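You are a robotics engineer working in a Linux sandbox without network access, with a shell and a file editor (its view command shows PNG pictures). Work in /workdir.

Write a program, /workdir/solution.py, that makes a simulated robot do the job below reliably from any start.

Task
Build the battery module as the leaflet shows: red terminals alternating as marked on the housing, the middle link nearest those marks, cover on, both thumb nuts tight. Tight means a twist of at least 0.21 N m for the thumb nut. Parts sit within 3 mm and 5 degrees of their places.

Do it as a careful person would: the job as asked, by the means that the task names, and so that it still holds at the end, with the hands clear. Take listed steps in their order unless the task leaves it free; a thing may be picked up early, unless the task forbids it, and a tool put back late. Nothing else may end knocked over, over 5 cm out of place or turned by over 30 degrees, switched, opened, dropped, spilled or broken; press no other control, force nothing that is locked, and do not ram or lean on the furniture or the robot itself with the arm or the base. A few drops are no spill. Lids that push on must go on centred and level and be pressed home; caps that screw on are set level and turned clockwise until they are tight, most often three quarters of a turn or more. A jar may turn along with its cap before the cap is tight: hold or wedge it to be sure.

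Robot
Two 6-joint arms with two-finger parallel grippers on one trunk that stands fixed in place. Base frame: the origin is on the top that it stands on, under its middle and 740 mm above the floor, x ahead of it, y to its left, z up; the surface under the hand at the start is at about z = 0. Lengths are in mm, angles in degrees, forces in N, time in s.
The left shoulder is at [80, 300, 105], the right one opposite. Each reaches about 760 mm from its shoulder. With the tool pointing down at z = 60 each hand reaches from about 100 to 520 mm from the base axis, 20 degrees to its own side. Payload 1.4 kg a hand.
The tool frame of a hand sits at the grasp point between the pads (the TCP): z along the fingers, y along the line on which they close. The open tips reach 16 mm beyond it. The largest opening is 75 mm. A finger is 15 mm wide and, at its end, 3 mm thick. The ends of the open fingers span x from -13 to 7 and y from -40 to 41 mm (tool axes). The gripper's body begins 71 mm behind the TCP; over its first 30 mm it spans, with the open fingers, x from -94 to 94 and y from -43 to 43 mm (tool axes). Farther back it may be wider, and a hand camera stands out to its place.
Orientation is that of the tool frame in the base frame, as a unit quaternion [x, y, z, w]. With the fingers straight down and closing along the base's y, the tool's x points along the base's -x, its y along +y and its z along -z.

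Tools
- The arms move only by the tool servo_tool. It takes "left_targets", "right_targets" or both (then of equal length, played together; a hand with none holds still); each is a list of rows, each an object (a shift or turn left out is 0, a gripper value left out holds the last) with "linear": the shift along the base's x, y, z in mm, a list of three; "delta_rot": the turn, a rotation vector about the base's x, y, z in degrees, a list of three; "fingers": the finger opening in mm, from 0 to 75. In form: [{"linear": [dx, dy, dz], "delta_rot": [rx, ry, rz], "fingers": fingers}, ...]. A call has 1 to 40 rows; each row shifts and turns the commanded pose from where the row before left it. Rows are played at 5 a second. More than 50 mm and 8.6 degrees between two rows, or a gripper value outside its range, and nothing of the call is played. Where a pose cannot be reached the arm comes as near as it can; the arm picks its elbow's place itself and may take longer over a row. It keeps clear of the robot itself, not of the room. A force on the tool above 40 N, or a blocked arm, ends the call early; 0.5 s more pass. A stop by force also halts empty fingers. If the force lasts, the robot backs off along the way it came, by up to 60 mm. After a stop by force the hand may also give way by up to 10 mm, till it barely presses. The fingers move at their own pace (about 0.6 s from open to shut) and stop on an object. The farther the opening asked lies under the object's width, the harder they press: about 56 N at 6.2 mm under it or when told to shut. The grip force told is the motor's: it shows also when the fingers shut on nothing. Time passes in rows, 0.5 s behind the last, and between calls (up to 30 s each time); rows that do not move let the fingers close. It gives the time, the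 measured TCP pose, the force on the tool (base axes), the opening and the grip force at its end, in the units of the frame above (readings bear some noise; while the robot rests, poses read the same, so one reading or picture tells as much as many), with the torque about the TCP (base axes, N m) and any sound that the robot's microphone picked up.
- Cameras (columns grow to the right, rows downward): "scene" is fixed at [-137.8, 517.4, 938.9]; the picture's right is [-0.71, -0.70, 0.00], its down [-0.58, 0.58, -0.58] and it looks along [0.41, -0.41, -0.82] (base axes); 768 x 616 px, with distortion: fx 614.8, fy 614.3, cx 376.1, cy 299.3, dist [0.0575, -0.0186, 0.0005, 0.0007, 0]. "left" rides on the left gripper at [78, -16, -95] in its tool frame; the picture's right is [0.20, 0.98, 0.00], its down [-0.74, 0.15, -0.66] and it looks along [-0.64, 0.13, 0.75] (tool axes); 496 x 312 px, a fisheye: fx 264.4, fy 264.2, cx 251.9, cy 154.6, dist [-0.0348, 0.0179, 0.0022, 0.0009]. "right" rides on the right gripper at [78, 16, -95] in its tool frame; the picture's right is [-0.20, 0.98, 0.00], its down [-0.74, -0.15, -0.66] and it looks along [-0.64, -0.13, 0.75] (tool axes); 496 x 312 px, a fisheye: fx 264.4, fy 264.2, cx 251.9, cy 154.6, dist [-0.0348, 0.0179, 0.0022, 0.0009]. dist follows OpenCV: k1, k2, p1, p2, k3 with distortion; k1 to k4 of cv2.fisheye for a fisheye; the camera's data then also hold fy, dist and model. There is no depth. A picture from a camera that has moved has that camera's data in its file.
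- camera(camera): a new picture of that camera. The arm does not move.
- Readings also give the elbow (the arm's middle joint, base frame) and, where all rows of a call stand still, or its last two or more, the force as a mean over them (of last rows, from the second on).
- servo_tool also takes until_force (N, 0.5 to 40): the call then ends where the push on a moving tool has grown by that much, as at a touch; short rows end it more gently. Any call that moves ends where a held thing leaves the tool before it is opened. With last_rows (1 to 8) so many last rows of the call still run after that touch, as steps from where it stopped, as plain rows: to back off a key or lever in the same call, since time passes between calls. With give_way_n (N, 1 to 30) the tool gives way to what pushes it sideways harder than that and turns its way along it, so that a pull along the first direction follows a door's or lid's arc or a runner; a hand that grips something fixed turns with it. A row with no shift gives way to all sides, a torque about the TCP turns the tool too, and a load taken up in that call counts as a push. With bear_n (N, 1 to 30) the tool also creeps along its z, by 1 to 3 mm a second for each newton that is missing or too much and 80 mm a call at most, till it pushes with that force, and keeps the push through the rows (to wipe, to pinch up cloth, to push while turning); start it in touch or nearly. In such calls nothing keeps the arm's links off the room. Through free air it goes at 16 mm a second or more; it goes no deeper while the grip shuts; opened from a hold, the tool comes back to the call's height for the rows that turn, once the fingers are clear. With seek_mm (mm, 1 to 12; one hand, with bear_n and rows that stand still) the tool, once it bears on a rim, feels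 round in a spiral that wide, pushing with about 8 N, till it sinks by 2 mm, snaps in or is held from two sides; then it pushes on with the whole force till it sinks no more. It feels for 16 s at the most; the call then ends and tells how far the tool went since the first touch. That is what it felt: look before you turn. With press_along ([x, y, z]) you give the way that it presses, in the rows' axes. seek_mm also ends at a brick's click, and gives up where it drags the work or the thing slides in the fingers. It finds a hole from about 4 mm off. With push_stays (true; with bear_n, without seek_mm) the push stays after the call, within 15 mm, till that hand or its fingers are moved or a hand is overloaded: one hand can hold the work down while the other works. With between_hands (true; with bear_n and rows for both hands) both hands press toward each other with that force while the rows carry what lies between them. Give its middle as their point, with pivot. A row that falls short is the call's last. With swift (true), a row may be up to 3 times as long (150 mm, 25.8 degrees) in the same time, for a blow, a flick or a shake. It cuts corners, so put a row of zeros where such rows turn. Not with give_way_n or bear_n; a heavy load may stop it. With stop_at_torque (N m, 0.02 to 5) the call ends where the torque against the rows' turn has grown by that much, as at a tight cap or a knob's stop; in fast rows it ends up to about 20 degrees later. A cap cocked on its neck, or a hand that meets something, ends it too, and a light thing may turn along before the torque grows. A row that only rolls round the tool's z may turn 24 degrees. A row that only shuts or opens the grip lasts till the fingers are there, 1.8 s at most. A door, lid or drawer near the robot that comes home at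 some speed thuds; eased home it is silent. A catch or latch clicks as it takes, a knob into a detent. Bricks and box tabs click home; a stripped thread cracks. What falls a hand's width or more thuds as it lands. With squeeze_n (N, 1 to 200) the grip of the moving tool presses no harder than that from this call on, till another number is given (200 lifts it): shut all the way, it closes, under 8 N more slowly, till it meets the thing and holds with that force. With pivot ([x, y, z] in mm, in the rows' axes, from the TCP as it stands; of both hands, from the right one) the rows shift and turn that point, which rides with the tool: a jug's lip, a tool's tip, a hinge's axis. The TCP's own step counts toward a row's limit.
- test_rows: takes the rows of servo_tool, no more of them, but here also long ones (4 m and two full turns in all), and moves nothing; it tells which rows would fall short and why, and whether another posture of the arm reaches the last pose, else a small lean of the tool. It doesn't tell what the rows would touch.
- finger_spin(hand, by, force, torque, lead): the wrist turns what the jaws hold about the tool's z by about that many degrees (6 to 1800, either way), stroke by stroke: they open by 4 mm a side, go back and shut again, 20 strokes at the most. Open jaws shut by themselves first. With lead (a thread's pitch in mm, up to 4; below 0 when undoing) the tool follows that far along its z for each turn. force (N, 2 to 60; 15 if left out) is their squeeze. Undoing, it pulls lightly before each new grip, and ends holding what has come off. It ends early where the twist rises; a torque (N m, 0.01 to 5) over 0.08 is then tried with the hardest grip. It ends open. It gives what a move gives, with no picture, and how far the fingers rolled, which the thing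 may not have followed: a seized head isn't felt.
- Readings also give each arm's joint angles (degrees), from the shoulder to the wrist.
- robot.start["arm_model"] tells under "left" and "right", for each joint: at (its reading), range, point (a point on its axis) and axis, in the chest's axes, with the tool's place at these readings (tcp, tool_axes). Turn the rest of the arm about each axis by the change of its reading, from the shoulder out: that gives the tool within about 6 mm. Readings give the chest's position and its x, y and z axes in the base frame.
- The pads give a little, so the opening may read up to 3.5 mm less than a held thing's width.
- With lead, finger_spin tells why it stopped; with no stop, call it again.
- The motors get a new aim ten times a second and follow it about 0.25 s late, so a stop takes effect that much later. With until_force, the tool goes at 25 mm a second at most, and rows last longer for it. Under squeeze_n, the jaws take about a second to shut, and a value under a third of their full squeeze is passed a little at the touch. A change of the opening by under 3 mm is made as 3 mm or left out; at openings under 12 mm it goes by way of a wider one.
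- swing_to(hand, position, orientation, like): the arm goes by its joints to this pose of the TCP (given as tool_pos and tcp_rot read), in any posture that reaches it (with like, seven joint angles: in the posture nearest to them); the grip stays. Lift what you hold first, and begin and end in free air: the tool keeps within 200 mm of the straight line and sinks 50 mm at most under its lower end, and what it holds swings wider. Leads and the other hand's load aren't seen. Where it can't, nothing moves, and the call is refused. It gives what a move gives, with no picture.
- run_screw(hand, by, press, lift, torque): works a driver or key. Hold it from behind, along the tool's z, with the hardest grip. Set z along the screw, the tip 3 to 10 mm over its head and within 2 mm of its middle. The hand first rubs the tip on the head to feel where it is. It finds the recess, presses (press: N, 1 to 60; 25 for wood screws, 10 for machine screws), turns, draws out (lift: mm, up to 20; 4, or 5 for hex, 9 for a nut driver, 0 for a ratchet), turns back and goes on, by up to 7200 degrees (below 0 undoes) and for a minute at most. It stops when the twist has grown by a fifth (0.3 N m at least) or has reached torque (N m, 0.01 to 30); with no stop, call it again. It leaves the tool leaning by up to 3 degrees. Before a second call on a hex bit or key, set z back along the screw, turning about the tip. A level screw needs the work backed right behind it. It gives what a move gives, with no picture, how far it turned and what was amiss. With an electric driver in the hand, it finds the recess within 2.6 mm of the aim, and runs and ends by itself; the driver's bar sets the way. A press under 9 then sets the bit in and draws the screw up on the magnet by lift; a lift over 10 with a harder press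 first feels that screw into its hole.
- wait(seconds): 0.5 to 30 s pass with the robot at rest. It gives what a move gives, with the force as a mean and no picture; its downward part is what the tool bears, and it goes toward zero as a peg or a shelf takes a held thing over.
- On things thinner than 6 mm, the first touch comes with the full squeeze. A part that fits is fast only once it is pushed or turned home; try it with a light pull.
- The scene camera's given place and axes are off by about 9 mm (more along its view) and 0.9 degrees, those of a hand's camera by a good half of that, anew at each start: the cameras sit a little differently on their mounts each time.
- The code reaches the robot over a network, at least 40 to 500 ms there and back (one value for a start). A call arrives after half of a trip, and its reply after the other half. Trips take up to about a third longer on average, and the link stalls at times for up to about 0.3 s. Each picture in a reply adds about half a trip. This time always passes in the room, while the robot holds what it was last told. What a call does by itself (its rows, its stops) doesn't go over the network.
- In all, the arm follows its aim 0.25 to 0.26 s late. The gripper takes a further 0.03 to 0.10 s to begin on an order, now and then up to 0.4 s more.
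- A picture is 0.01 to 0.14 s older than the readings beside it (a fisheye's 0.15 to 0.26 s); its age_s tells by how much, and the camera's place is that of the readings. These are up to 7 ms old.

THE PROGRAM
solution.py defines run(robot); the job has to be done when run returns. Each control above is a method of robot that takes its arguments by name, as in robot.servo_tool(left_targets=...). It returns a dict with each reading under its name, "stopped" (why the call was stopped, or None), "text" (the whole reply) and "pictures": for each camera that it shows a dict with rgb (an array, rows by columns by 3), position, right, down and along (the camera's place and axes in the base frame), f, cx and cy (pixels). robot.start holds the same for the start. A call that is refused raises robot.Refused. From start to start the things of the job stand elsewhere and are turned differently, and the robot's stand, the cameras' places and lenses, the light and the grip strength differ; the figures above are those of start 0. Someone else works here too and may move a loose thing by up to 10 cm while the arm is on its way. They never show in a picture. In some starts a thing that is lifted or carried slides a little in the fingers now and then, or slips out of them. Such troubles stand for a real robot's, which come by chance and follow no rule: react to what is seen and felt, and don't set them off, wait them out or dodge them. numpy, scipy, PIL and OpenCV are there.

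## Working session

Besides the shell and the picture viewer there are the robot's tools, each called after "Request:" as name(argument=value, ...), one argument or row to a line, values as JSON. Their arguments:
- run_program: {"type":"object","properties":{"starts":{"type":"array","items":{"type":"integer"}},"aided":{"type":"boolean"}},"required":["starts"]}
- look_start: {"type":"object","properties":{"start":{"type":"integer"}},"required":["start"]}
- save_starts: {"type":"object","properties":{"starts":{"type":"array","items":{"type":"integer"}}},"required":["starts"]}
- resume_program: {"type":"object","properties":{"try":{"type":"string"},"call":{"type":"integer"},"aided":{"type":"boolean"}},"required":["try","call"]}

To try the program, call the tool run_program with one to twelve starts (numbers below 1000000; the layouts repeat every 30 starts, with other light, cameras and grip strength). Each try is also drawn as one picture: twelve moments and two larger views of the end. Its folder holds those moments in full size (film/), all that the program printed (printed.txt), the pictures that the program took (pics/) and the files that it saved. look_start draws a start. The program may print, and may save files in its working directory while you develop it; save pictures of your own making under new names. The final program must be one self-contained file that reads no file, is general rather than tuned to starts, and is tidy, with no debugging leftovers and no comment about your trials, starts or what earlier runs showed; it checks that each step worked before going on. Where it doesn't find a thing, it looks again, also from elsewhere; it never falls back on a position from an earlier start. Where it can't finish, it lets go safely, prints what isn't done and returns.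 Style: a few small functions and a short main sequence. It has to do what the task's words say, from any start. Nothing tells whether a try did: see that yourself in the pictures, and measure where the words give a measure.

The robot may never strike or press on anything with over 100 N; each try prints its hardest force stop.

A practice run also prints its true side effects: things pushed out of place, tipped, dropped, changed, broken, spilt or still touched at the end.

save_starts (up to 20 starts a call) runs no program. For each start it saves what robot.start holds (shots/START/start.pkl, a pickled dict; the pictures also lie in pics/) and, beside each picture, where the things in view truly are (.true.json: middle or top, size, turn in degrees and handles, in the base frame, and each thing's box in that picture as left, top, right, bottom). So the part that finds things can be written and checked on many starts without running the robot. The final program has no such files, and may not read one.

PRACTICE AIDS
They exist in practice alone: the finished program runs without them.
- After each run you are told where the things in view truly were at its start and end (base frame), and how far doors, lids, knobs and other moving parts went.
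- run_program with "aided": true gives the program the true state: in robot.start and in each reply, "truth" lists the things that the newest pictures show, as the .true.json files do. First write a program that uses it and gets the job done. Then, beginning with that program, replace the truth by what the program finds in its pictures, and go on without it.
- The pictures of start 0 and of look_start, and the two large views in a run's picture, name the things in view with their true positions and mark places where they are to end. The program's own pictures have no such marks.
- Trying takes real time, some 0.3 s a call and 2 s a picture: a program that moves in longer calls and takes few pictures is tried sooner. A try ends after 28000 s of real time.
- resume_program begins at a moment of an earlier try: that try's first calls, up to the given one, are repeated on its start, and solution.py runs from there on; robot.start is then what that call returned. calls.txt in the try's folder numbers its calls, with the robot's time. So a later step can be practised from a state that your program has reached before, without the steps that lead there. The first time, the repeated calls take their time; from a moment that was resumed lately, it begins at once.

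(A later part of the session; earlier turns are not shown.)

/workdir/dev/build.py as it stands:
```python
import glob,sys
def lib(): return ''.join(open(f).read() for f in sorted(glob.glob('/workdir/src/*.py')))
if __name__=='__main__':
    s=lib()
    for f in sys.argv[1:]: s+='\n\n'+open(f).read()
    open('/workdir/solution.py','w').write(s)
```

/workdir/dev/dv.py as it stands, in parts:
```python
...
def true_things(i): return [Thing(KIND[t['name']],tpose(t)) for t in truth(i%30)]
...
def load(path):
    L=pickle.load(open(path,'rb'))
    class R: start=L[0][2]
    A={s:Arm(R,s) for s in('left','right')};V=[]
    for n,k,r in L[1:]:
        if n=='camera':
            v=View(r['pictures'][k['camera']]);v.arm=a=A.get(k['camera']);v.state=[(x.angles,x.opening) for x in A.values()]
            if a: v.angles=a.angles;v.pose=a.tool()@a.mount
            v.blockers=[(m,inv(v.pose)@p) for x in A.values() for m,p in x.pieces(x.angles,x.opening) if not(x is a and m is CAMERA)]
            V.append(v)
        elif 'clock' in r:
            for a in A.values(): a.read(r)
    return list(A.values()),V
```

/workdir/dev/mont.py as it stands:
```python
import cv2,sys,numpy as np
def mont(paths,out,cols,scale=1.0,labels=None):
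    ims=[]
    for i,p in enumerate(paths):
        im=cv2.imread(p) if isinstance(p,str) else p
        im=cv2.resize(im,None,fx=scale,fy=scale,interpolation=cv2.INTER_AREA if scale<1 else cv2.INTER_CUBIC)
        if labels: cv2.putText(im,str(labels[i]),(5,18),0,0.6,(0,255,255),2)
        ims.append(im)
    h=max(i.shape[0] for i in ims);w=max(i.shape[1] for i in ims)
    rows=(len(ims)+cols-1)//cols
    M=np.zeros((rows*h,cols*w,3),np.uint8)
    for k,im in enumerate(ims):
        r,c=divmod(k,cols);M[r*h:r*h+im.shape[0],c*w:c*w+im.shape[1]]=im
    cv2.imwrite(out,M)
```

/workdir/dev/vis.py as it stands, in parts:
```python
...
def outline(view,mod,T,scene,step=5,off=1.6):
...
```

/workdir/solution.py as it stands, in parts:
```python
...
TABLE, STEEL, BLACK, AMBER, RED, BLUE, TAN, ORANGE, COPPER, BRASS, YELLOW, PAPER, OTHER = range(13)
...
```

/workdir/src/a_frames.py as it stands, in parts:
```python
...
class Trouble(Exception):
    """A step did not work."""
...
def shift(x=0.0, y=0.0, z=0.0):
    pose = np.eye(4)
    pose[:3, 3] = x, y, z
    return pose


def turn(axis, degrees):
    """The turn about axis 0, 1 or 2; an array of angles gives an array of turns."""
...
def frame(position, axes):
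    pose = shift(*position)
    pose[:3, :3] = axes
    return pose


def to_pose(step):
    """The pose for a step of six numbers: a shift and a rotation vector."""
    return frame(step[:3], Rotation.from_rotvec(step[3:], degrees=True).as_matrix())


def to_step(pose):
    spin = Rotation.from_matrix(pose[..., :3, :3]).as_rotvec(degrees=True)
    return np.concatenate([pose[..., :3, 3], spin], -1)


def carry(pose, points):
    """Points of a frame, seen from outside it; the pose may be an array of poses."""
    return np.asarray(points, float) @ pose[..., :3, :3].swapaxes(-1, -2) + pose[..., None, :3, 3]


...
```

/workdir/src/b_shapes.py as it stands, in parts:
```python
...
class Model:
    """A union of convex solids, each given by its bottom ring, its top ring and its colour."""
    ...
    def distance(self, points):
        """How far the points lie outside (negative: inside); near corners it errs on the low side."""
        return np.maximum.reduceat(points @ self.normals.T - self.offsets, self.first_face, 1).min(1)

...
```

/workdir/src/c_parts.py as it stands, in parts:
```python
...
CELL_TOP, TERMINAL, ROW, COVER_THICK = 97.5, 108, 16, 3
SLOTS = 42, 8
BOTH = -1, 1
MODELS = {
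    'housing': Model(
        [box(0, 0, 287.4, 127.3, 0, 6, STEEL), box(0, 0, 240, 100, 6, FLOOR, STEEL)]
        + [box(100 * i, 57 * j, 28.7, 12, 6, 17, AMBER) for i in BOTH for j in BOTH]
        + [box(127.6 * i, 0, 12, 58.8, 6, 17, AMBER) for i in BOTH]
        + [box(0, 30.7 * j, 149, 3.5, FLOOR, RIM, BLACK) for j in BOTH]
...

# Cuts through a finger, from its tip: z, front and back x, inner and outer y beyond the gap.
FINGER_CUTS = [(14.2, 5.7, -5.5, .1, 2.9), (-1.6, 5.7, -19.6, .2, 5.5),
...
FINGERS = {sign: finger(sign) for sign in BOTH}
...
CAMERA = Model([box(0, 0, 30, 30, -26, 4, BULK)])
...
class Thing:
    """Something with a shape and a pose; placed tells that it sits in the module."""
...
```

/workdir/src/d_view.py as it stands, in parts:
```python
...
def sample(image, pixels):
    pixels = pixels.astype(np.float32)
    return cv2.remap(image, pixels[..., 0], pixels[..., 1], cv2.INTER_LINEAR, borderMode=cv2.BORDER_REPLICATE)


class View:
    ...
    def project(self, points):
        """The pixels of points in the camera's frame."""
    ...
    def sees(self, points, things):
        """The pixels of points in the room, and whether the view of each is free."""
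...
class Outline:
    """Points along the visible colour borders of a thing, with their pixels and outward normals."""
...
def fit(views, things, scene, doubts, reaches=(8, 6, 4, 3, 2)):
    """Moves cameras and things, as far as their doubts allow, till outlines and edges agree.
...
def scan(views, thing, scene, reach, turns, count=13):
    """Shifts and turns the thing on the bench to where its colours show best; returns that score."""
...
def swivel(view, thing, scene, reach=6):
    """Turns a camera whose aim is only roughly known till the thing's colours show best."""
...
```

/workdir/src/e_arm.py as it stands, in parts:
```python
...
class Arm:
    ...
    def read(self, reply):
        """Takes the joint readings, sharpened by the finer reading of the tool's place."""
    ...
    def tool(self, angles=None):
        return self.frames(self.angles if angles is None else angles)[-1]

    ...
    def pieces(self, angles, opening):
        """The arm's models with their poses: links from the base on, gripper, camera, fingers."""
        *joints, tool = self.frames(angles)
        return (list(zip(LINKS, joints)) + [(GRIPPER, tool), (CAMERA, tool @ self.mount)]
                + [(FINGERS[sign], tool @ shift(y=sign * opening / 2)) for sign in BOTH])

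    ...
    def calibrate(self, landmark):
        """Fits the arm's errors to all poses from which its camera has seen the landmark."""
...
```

View /workdir/dev/a.png

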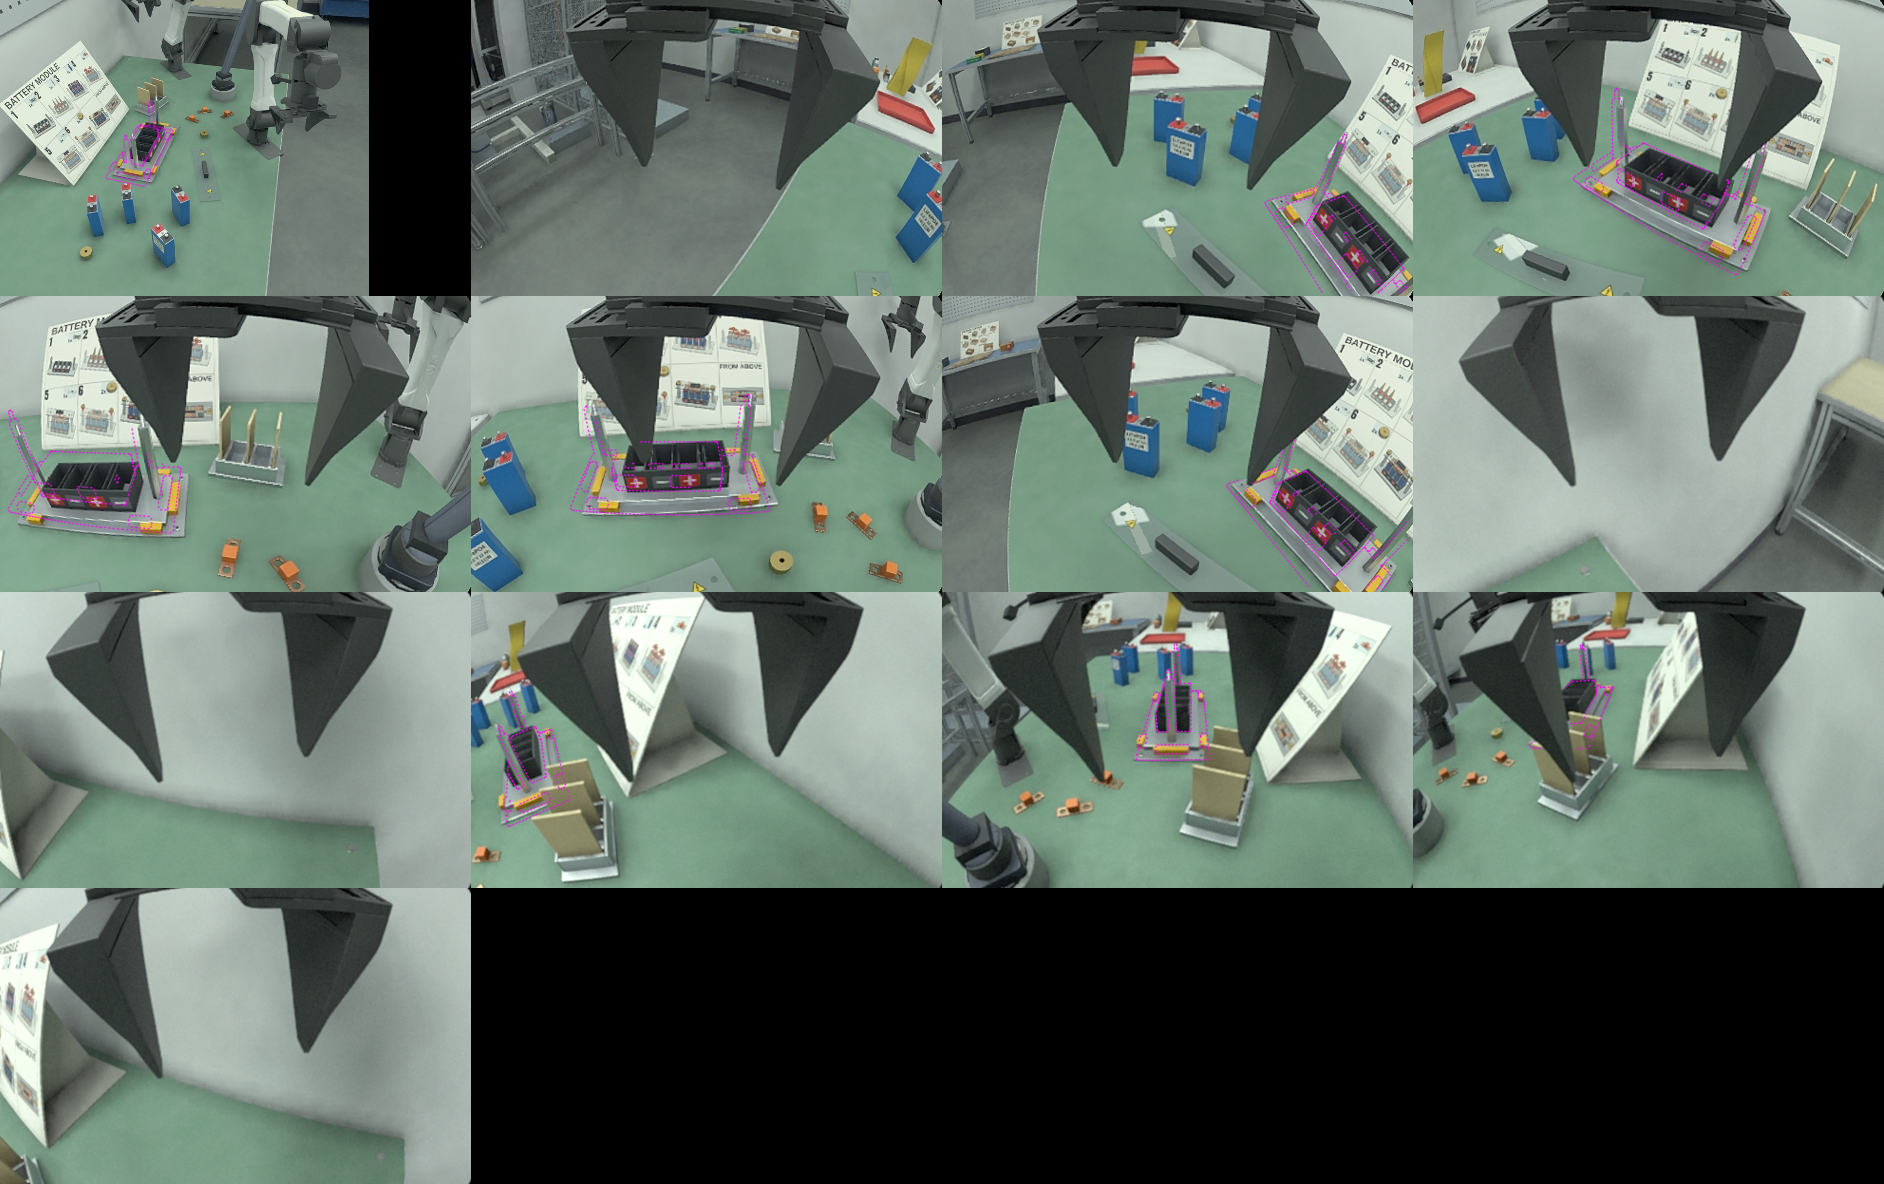

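```bash
cd /workdir/src; cat > g_find.py <<'E'
# ---------------------------------------------------------------- finding things

GRID = np.stack(np.meshgrid(np.arange(-200, 850, 6.), np.arange(-800, 800, 6.)), -1)
# Doubts are standard deviations of a step in the thing's own frame.
STANDING = np.array([12, 12, 0, 0, 0, 12])
ROUGH_CAMERA = np.array([12, 12, 12, 3, 3, 3])
CAMERA_DOUBT = np.array([2, 2, 2, .4, .4, .4])
# How many there are, the colour and height by which they are spotted, and the turns to try.
WANTED = {'rack': (1, TAN, 70, range(0, 180, 10)), 'cell': (4, BLUE, 45, range(0, 360, 15)),
          'cover': (1, BLACK, 15, range(0, 180, 6)), 'link': (3, ORANGE, 11, range(0, 180, 15)),
          'nut': (2, BRASS, 10, [0])}


def vote(views, colour, height, scene):
    """For each spot of the grid: the share of views with that colour there, and how many see it."""
    points = np.dstack([GRID, np.full(GRID.shape[:2], height)])
    total = count = 0
    for view in views:
        pixels, free = view.sees(points, scene)
        total, count = total + free * sample(view.maps[colour], pixels), count + free
    return total / (count + .5), count


def peaks(votes, blur, floor):
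    """The spots where the blurred votes peak, best first."""
    votes = cv2.GaussianBlur(votes, (0, 0), blur / 6)
    tops = (votes == cv2.dilate(votes, np.ones((7, 7)))) & (votes > floor)
    return GRID[tops][np.argsort(-votes[tops])]


def best_views(views, thing, scene, count=3):
    """The views that show most of the thing's outline."""
    sizes = [len(Outline(view, thing, scene + [thing]).points) for view in views]
    return [views[k] for k in np.argsort(sizes)[::-1][:count] if sizes[k] > 8]


def agreement(results, item):
    """The share of outline points that agree, over the pairs of a fit with this view or thing."""
    good, count = np.sum([result for pair, result in results.items() if item in pair], axis=0)
    return good / (count + 8)


def refine(views, thing, scene, doubt=STANDING, reaches=(6, 4, 3, 2)):
    """Fits a thing to views that may each be a little off; returns its agreement."""
    poses = [view.pose for view in views]
    results = fit(views, [thing], scene + [thing], {thing: doubt, **dict.fromkeys(views, CAMERA_DOUBT / 3)}, reaches)
    for view, pose in zip(views, poses):
        view.pose = pose
    return agreement(results, thing)


def spot(kind, views, scene, count, area=True):
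    """Up to that many new things of a kind that the views show within an area of the grid."""
    _, colour, height, turns = WANTED[kind]
    found = []
    for place in peaks(vote(views, colour, height, scene)[0] * area, 16 if kind == 'rack' else 6, .12)[:2 * count + 4]:
        thing = Thing(kind, shift(*place))
        known = scene + [other for _, other in found]
        chosen = best_views(views, thing, known)
        if gap(shift(*place, height)[None, :3, 3], known)[0] < 8 or not chosen:
            continue
        scan(chosen, thing, known, 48 if kind == 'rack' else 18, turns, 17 if kind == 'rack' else 11)
        quality = refine(chosen, thing, known)
        print(kind, to_step(thing.pose)[[0, 1, 5]], round(quality, 2), len(chosen))
        if quality > .4:
            found.append((quality, thing))
    return [thing for _, thing in sorted(found, key=lambda pair: -pair[0])[:count]]


def spot_housing(views):
    """The housing, known by its amber clamps and red marks, or None."""
    marks = cv2.GaussianBlur(vote(views, RED, 34, [])[0], (0, 0), 8)
    clamps = cv2.GaussianBlur(vote(views, AMBER, 14, [])[0], (0, 0), 14)
    for place in peaks(marks * clamps, 6, 0)[:3]:
        for view in best_views(views, Thing('housing', shift(*place) @ turn(2, -90)), [], 4):
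            housing, pose = Thing('housing', shift(*place)), view.pose
            scan([view], housing, [], 70, range(-170, 0, 10), 15)
            scan([view], housing, [], 12, range(-6, 7, 3), 7)
            quality = agreement(fit([view], [housing], [housing], {view: ROUGH_CAMERA}, (12, 10, 8, 6, 4, 3, 2)), view)
            view.pose = pose
            print('housing', place, to_step(housing.pose)[[0, 1, 5]], round(quality, 2))
            if quality > .5:
                return housing
    return None


def spot_wall(views, housing):
    """The wall behind the bench: it stands where the green mat ends."""
    green, count = vote(views, TABLE, 0, [housing])
    behind = carry(inv(housing.pose), np.dstack([GRID, 0 * green]))[..., 1]
    mat = cv2.erode(((green > .5) & (count > 1)).astype(np.uint8), np.ones((3, 3))) > 0
    return Thing('wall', housing.pose @ shift(y=np.percentile(behind[mat], 99.8) + 6))


def spot_leaflet(views, housing):
    leaflet = Thing('leaflet', housing.pose @ shift(y=240))
    chosen = best_views(views, leaflet, [housing], 5)
    scan(chosen, leaflet, [housing], 130, range(-12, 13, 3), 33)
    quality = refine(chosen, leaflet, [housing])
    print('leaflet', to_step(leaflet.pose)[[0, 1, 5]], round(quality, 2))
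    return leaflet if quality > .3 else None


def calibrate_mount(arm, views):
    """Finds where the camera sits on the hand from the outline of the fingers."""
    steps = []
    for view in views:
        fingers = [Thing('finger', shift(y=sign * view.opening / 2), FINGERS[sign]) for sign in BOTH]
        pose, blockers, view.pose, view.blockers = view.pose, view.blockers, arm.mount, []
        results = fit([view], fingers, fingers, {view: np.array([5, 5, 5, .4, .4, .4])}, (24, 24, 16, 12, 8, 6, 4, 3, 2))
        steps.append((agreement(results, view), to_step(inv(arm.mount) @ view.pose)))
        view.pose, view.blockers = pose, blockers
    best = max(quality for quality, _ in steps)
    if best < .5:
        raise Trouble(f'the {arm.side} camera does not show its fingers')
    arm.mount = arm.mount @ to_pose(np.median([step for quality, step in steps if quality > best - .1], axis=0))


E
cat > f_plan.py <<'E'
# ---------------------------------------------------------------- planning

def gap(points, things, far=40):
    """The distance from each point to the nearest of the things, up to far."""
    gaps = np.full(len(points), float(far))
    for thing in things:
        local = carry(inv(thing.pose), points)
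        near = np.flatnonzero(((local > thing.model.low - far) & (local < thing.model.high + far)).all(1))
        if len(near):
            gaps[near] = np.minimum(gaps[near], thing.model.distance(local[near]))
    return gaps


E
python3 - <<'E'
s=open('c_parts.py').read()
s=s.replace("""# Cuts through""","""MODELS['rack'] = Model(MODELS['holder'].solids + [
    (carry(slot, low), carry(slot, high), colour) for slot in SLOTS for low, high, colour in MODELS['separator'].solids])

# Cuts through""").replace("SLOTS = 42, 8","SLOTS = [shift(x, 0, 8) for x in (-42, 0, 42)]").replace("}\n\nMODELS['rack']","}\nMODELS['rack']")
open('c_parts.py','w').write(s)
E
cd ../dev; sed -i 's/if a: v.angles=a.angles;/if a: v.angles=a.angles;v.opening=a.opening;/' dv.py; cat > t13.py <<'E'
from dv import *
for st in map(int,sys.argv[1:]):
    print('== start',st);t0=time.time()
    A,V=load('../runs/007_start%d/log.pkl'%st);V=[V[k] for k in (0,2,3,4,5,8,9,10,11)]
    def repose():
        for v in V:
            if v.arm: v.pose=v.arm.tool(v.angles)@v.arm.mount
            v.blockers=[(m,inv(v.pose)@p) for x,s in zip(A,v.state) for m,p in x.pieces(*s) if not(x is v.arm and m is CAMERA)]
    for a in A: calibrate_mount(a,[v for v in V if v.arm is a])
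    repose();print('t',time.time()-t0)
    H=spot_housing(V);print('t',time.time()-t0)
    for rough in (1,0):
        for a in A: a.sightings=[]
        for v in V:
            n=len(Outline(v,H,[H]).points)
            if n<60: continue
            p=v.pose
            if rough: swivel(v,H,[H])
            q=agreement(fit([v],[H],[H],{v:ROUGH_CAMERA},(8,8,6,4,3,2)),v);print(v.arm and v.arm.side,n,round(q,2),to_step(inv(p)@v.pose))
            if q>.45 and v.arm: v.arm.sightings.append((v.angles,v.pose))
        for a in A:
            if a.sightings: a.calibrate(H.pose)
        repose()
    print('t',time.time()-t0)
    T=true_things(st);G=[t for t in T if t.kind=='housing'][0].pose@inv(H.pose)
    W=spot_wall(V,H);print('wall',(inv(H.pose)@W.pose)[1,3]);scene=[H,spot_leaflet(V,H),W]
    for kind in WANTED: scene+=spot(kind,V,scene,WANTED[kind][0])
    for t in scene:
        c=[to_step(inv(u.pose)@G@t.pose)[[0,1,5]] for u in T if u.kind==t.kind.replace('rack','holder')]
        if c: print(t.kind,min(c,key=lambda x:norm(x[:2])),end='; ')
    print('t',time.time()-t0)
E
python3 t13.py 6 0
```

```text
== start 6
t 0.7451257705688477
housing [388. 190.] [ 402.  160. -130.] 0.69
t 1.2643287181854248
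None 296 0.51 [14.49 -5.4   9.34 -0.36 -1.74 -3.93]
left 270 0.75 [ -0.74 -12.17 -18.79  -0.69   3.05  -0.55]
left 368 0.76 [-19.44 -10.13  -6.89  -2.03   3.54  -0.57]
left 330 0.75 [-21.1    4.23  10.29  -1.85   3.55   0.04]
left 403 0.69 [-23.22  -3.29   0.49  -0.53   3.67   0.37]
right 208 0.58 [-20.49   9.56  14.8   -1.81   2.62  -4.24]
right 215 0.6 [-23.8   -1.86  -7.17  -0.57   1.71  -5.12]
right 103 0.31 [-1.58  1.23 -0.36 -0.68 -0.03 -4.77]
None 301 0.62 [19.2  -3.4   0.36 -0.24 -0.97  0.46]
left 272 0.76 [-2.33 -3.09 -3.14 -0.34  0.6  -0.35]
left 364 0.77 [-4.54 -4.73  0.11 -0.72  0.66 -0.21]
left 330 0.79 [-4.58 -0.95  4.2  -0.06  0.91  0.03]
left 396 0.7 [-4.2  -2.78  1.85 -0.27  0.58  0.21]
right 203 0.62 [-9.17  1.96  4.28  0.42  0.99  0.17]
right 209 0.65 [-7.03  1.17 -0.84  0.11  0.87  0.11]
right 103 0.48 [-2.31 -1.14 -3.39 -0.65  0.31 -0.57]
t 2.765312910079956
wall 374.1768231369548
leaflet [ 600.55    0.9  -130.11] 0.49
rack [299.99 -80.67  31.26] 0.43 3
cell [515.23 568.58  76.8 ] 0.29 3
cell [541.31 400.95 -11.7 ] 0.73 3
cell [ 418.42  465.39 -177.25] 0.65 3
cell [632.83 405.08 -13.46] 0.59 3
cell [ 487.79  508.81 -165.54] 0.08 3
cell [587.45 725.87  89.84] 0.05 3
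cell [666.89 423.38 104.88] 0.04 3
cell [501.79 395.13 138.21] 0.13 3
cell [663.97 474.95 120.47] 0.04 3
cell [579.18 500.9  135.45] 0.04 3
cell [388.02 376.86 -42.34] 0.03 3
cover [ 572.53 -198.08   49.76] 0.19 3
cover [483.97 -92.73   8.78] 0.07 3
cover [ -24.39 -113.79   -0.55] 0.1 3
cover [ 546.59 -135.33  143.4 ] 0.12 3
cover [-16.18 -56.19 172.53] 0.12 3
cover [-17.09 -57.15  11.71] 0.1 3
link [196.52  69.39 122.81] 0.61 3
link [129.14  40.32 161.26] 0.58 3
link [62.28 96.52 14.93] 0.51 3
nut [199.66 175.07   0.18] 0.52 3
nut [675.89 472.38  -0.02] 0.49 2
housing [-0.  0. -0.]; leaflet [ 2.04  1.93 -0.11]; rack [   2.72   -0.36 -179.74]; cell [2.1  2.62 0.3 ]; cell [-0.96 -0.82 -1.25]; cell [ 4.49  3.5  -1.46]; link [ -1.34  -1.08 178.81]; link [ -2.29  -0.36 179.26]; link [   3.02    0.16 -179.07]; nut [   1.36   -0.4  -173.82]; nut [ 4.12  1.17 -7.02]; t 8.568915605545044
== start 0
t 0.6556916236877441
housing [340. 130.] [360.  96. -93.] 0.75
t 1.158165693283081
None 255 0.81 [ -6.86   1.4  -11.77  -0.4    1.2    1.87]
left 137 0.56 [ 6.56 -2.97  0.57 -1.7  -0.48  0.72]
left 374 0.75 [ 0.91 -5.89 -7.8  -1.57 -0.3   1.41]
left 378 0.73 [ -9.49 -10.34  -8.79  -1.48  -0.04   1.86]
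left 300 0.75 [-3.37 -0.91 -6.8   0.13  0.25  2.45]
right 246 0.65 [  8.55  -8.36 -21.23   0.59  -1.78   2.29]
right 244 0.65 [14.88 -3.71 -9.42  0.01 -0.3   3.04]
right 115 0.51 [ -2.05  -5.73 -15.16   0.17   1.12   1.82]
None 285 0.8 [-3.38  0.45 -1.92  0.02  0.17  0.  ]
left 134 0.58 [ 2.11 -2.43  1.42 -0.03 -0.21 -0.42]
left 368 0.75 [-0.09 -0.8  -1.17 -0.07  0.03 -0.02]
left 344 0.74 [-2.51 -3.81  0.49 -0.48  0.31  0.34]
left 294 0.74 [-0.52  1.05 -0.63  0.06  0.08  0.18]
right 249 0.7 [ 12.01  -7.66 -10.56  -1.09  -1.78   0.1 ]
right 226 0.75 [16.27 -5.83 -1.61 -0.62 -2.02 -0.7 ]
right 118 0.71 [ 9.51 -5.73 -8.67 -1.   -1.39 -1.64]
t 2.543964385986328
wall 371.9289792870739
leaflet [624.    -8.1  -93.24] 0.47
rack [ 443.34 -175.62   77.37] 0.64 3
cell [473.97  10.3  -26.85] 0.7 3
cell [122.13 163.64 140.21] 0.52 3
cell [356.09 516.    35.2 ] 0.63 3
cell [291.35 526.04   1.98] 0.77 2
cell [-217.83 -782.17  -89.97] 0.01 1
cell [-175.71 -782.11   90.  ] 0.02 1
cell [-217.97 -775.96   90.11] 0.05 1
cell [-208.9  -775.36   89.99] 0.06 1
cell [-218.2  -764.31   89.92] 0.05 1
cell [-207.69 -764.5    89.97] 0.07 1
cell [-206.36 -764.26  105.04] 0.06 1
cell [-164.46 -763.85  104.95] 0.04 1
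cover [ 234.78 -705.62   26.77] 0.18 2
cover [ 231.45 -698.6     1.96] 0.22 2
cover [ 236.86 -703.58   -0.56] 0.22 2
cover [ 232.31 -704.28   -1.12] 0.23 2
cover [ 238.9  -697.51    2.11] 0.24 2
cover [ 235.21 -697.65    2.03] 0.25 2
link [ 189.59 -157.95   -2.92] 0.53 3
link [150.44 -98.6   98.89] 0.56 3
link [ 233.47 -316.29  101.73] 0.66 3
nut [402.55 301.49   0.18] 0.57 3
nut [ 80.71 -91.13  -0.06] 0.49 3
housing [-0.  0. -0.]; leaflet [ 1.14  2.09 -0.24]; rack [   1.08    4.7  -179.63]; cell [ 0.03  0.86 -1.02]; cell [0.12 0.47 0.15]; cell [1.43 1.7  1.2 ]; cell [1.7  1.2  1.21]; link [-6.71 -0.5  -0.27]; link [  1.05  -1.33 179.89]; link [   1.84    2.55 -178.92]; nut [  0.48   0.17 -98.82]; nut [   5.      1.19 -169.06]; t 6.830323696136475
```

```bash
cd /workdir/dev; cat > t14.py <<'E'
from dv import *
ims=[]
for st,k in ((6,3),(0,3),(29,3),(9,1),(13,10),(13,0),(0,0),(9,0)):
    A,V=load('../runs/007_start%d/log.pkl'%st);v=V[k]
    c=[t for t in true_things(st) if t.kind=='cover'][0]
    u=v.project(carry(inv(v.pose)@c.pose,[(0,0,12)]))[0].astype(int)
    x0=np.clip(u[0]-115,0,v.size[0]-230);y0=np.clip(u[1]-70,0,v.size[1]-140)
    im=(np.clip(v.image[y0:y0+140,x0:x0+230,::-1],0,1)*255).astype(np.uint8)
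    m=(np.dstack([v.maps[c][y0:y0+140,x0:x0+230] for c in(BLACK,TABLE,YELLOW)])*255).astype(np.uint8)
    ims+=[im,m]
    g=v.image[y0:y0+140,x0:x0+230]
    print(st,v.image[np.clip(u[1],0,v.size[1]-1),np.clip(u[0],0,v.size[0]-1)])
mont(ims,'a.png',4,2)
E
python3 t14.py
```

```text
6 [0.27 0.31 0.31]
0 [0.32 0.39 0.36]
29 [0.24 0.27 0.26]
9 [0.42 0.5  0.45]
13 [0.23 0.24 0.26]
13 [0.31 0.39 0.35]
0 [0.88 0.95 0.92]
9 [0.93 1.03 0.98]
```

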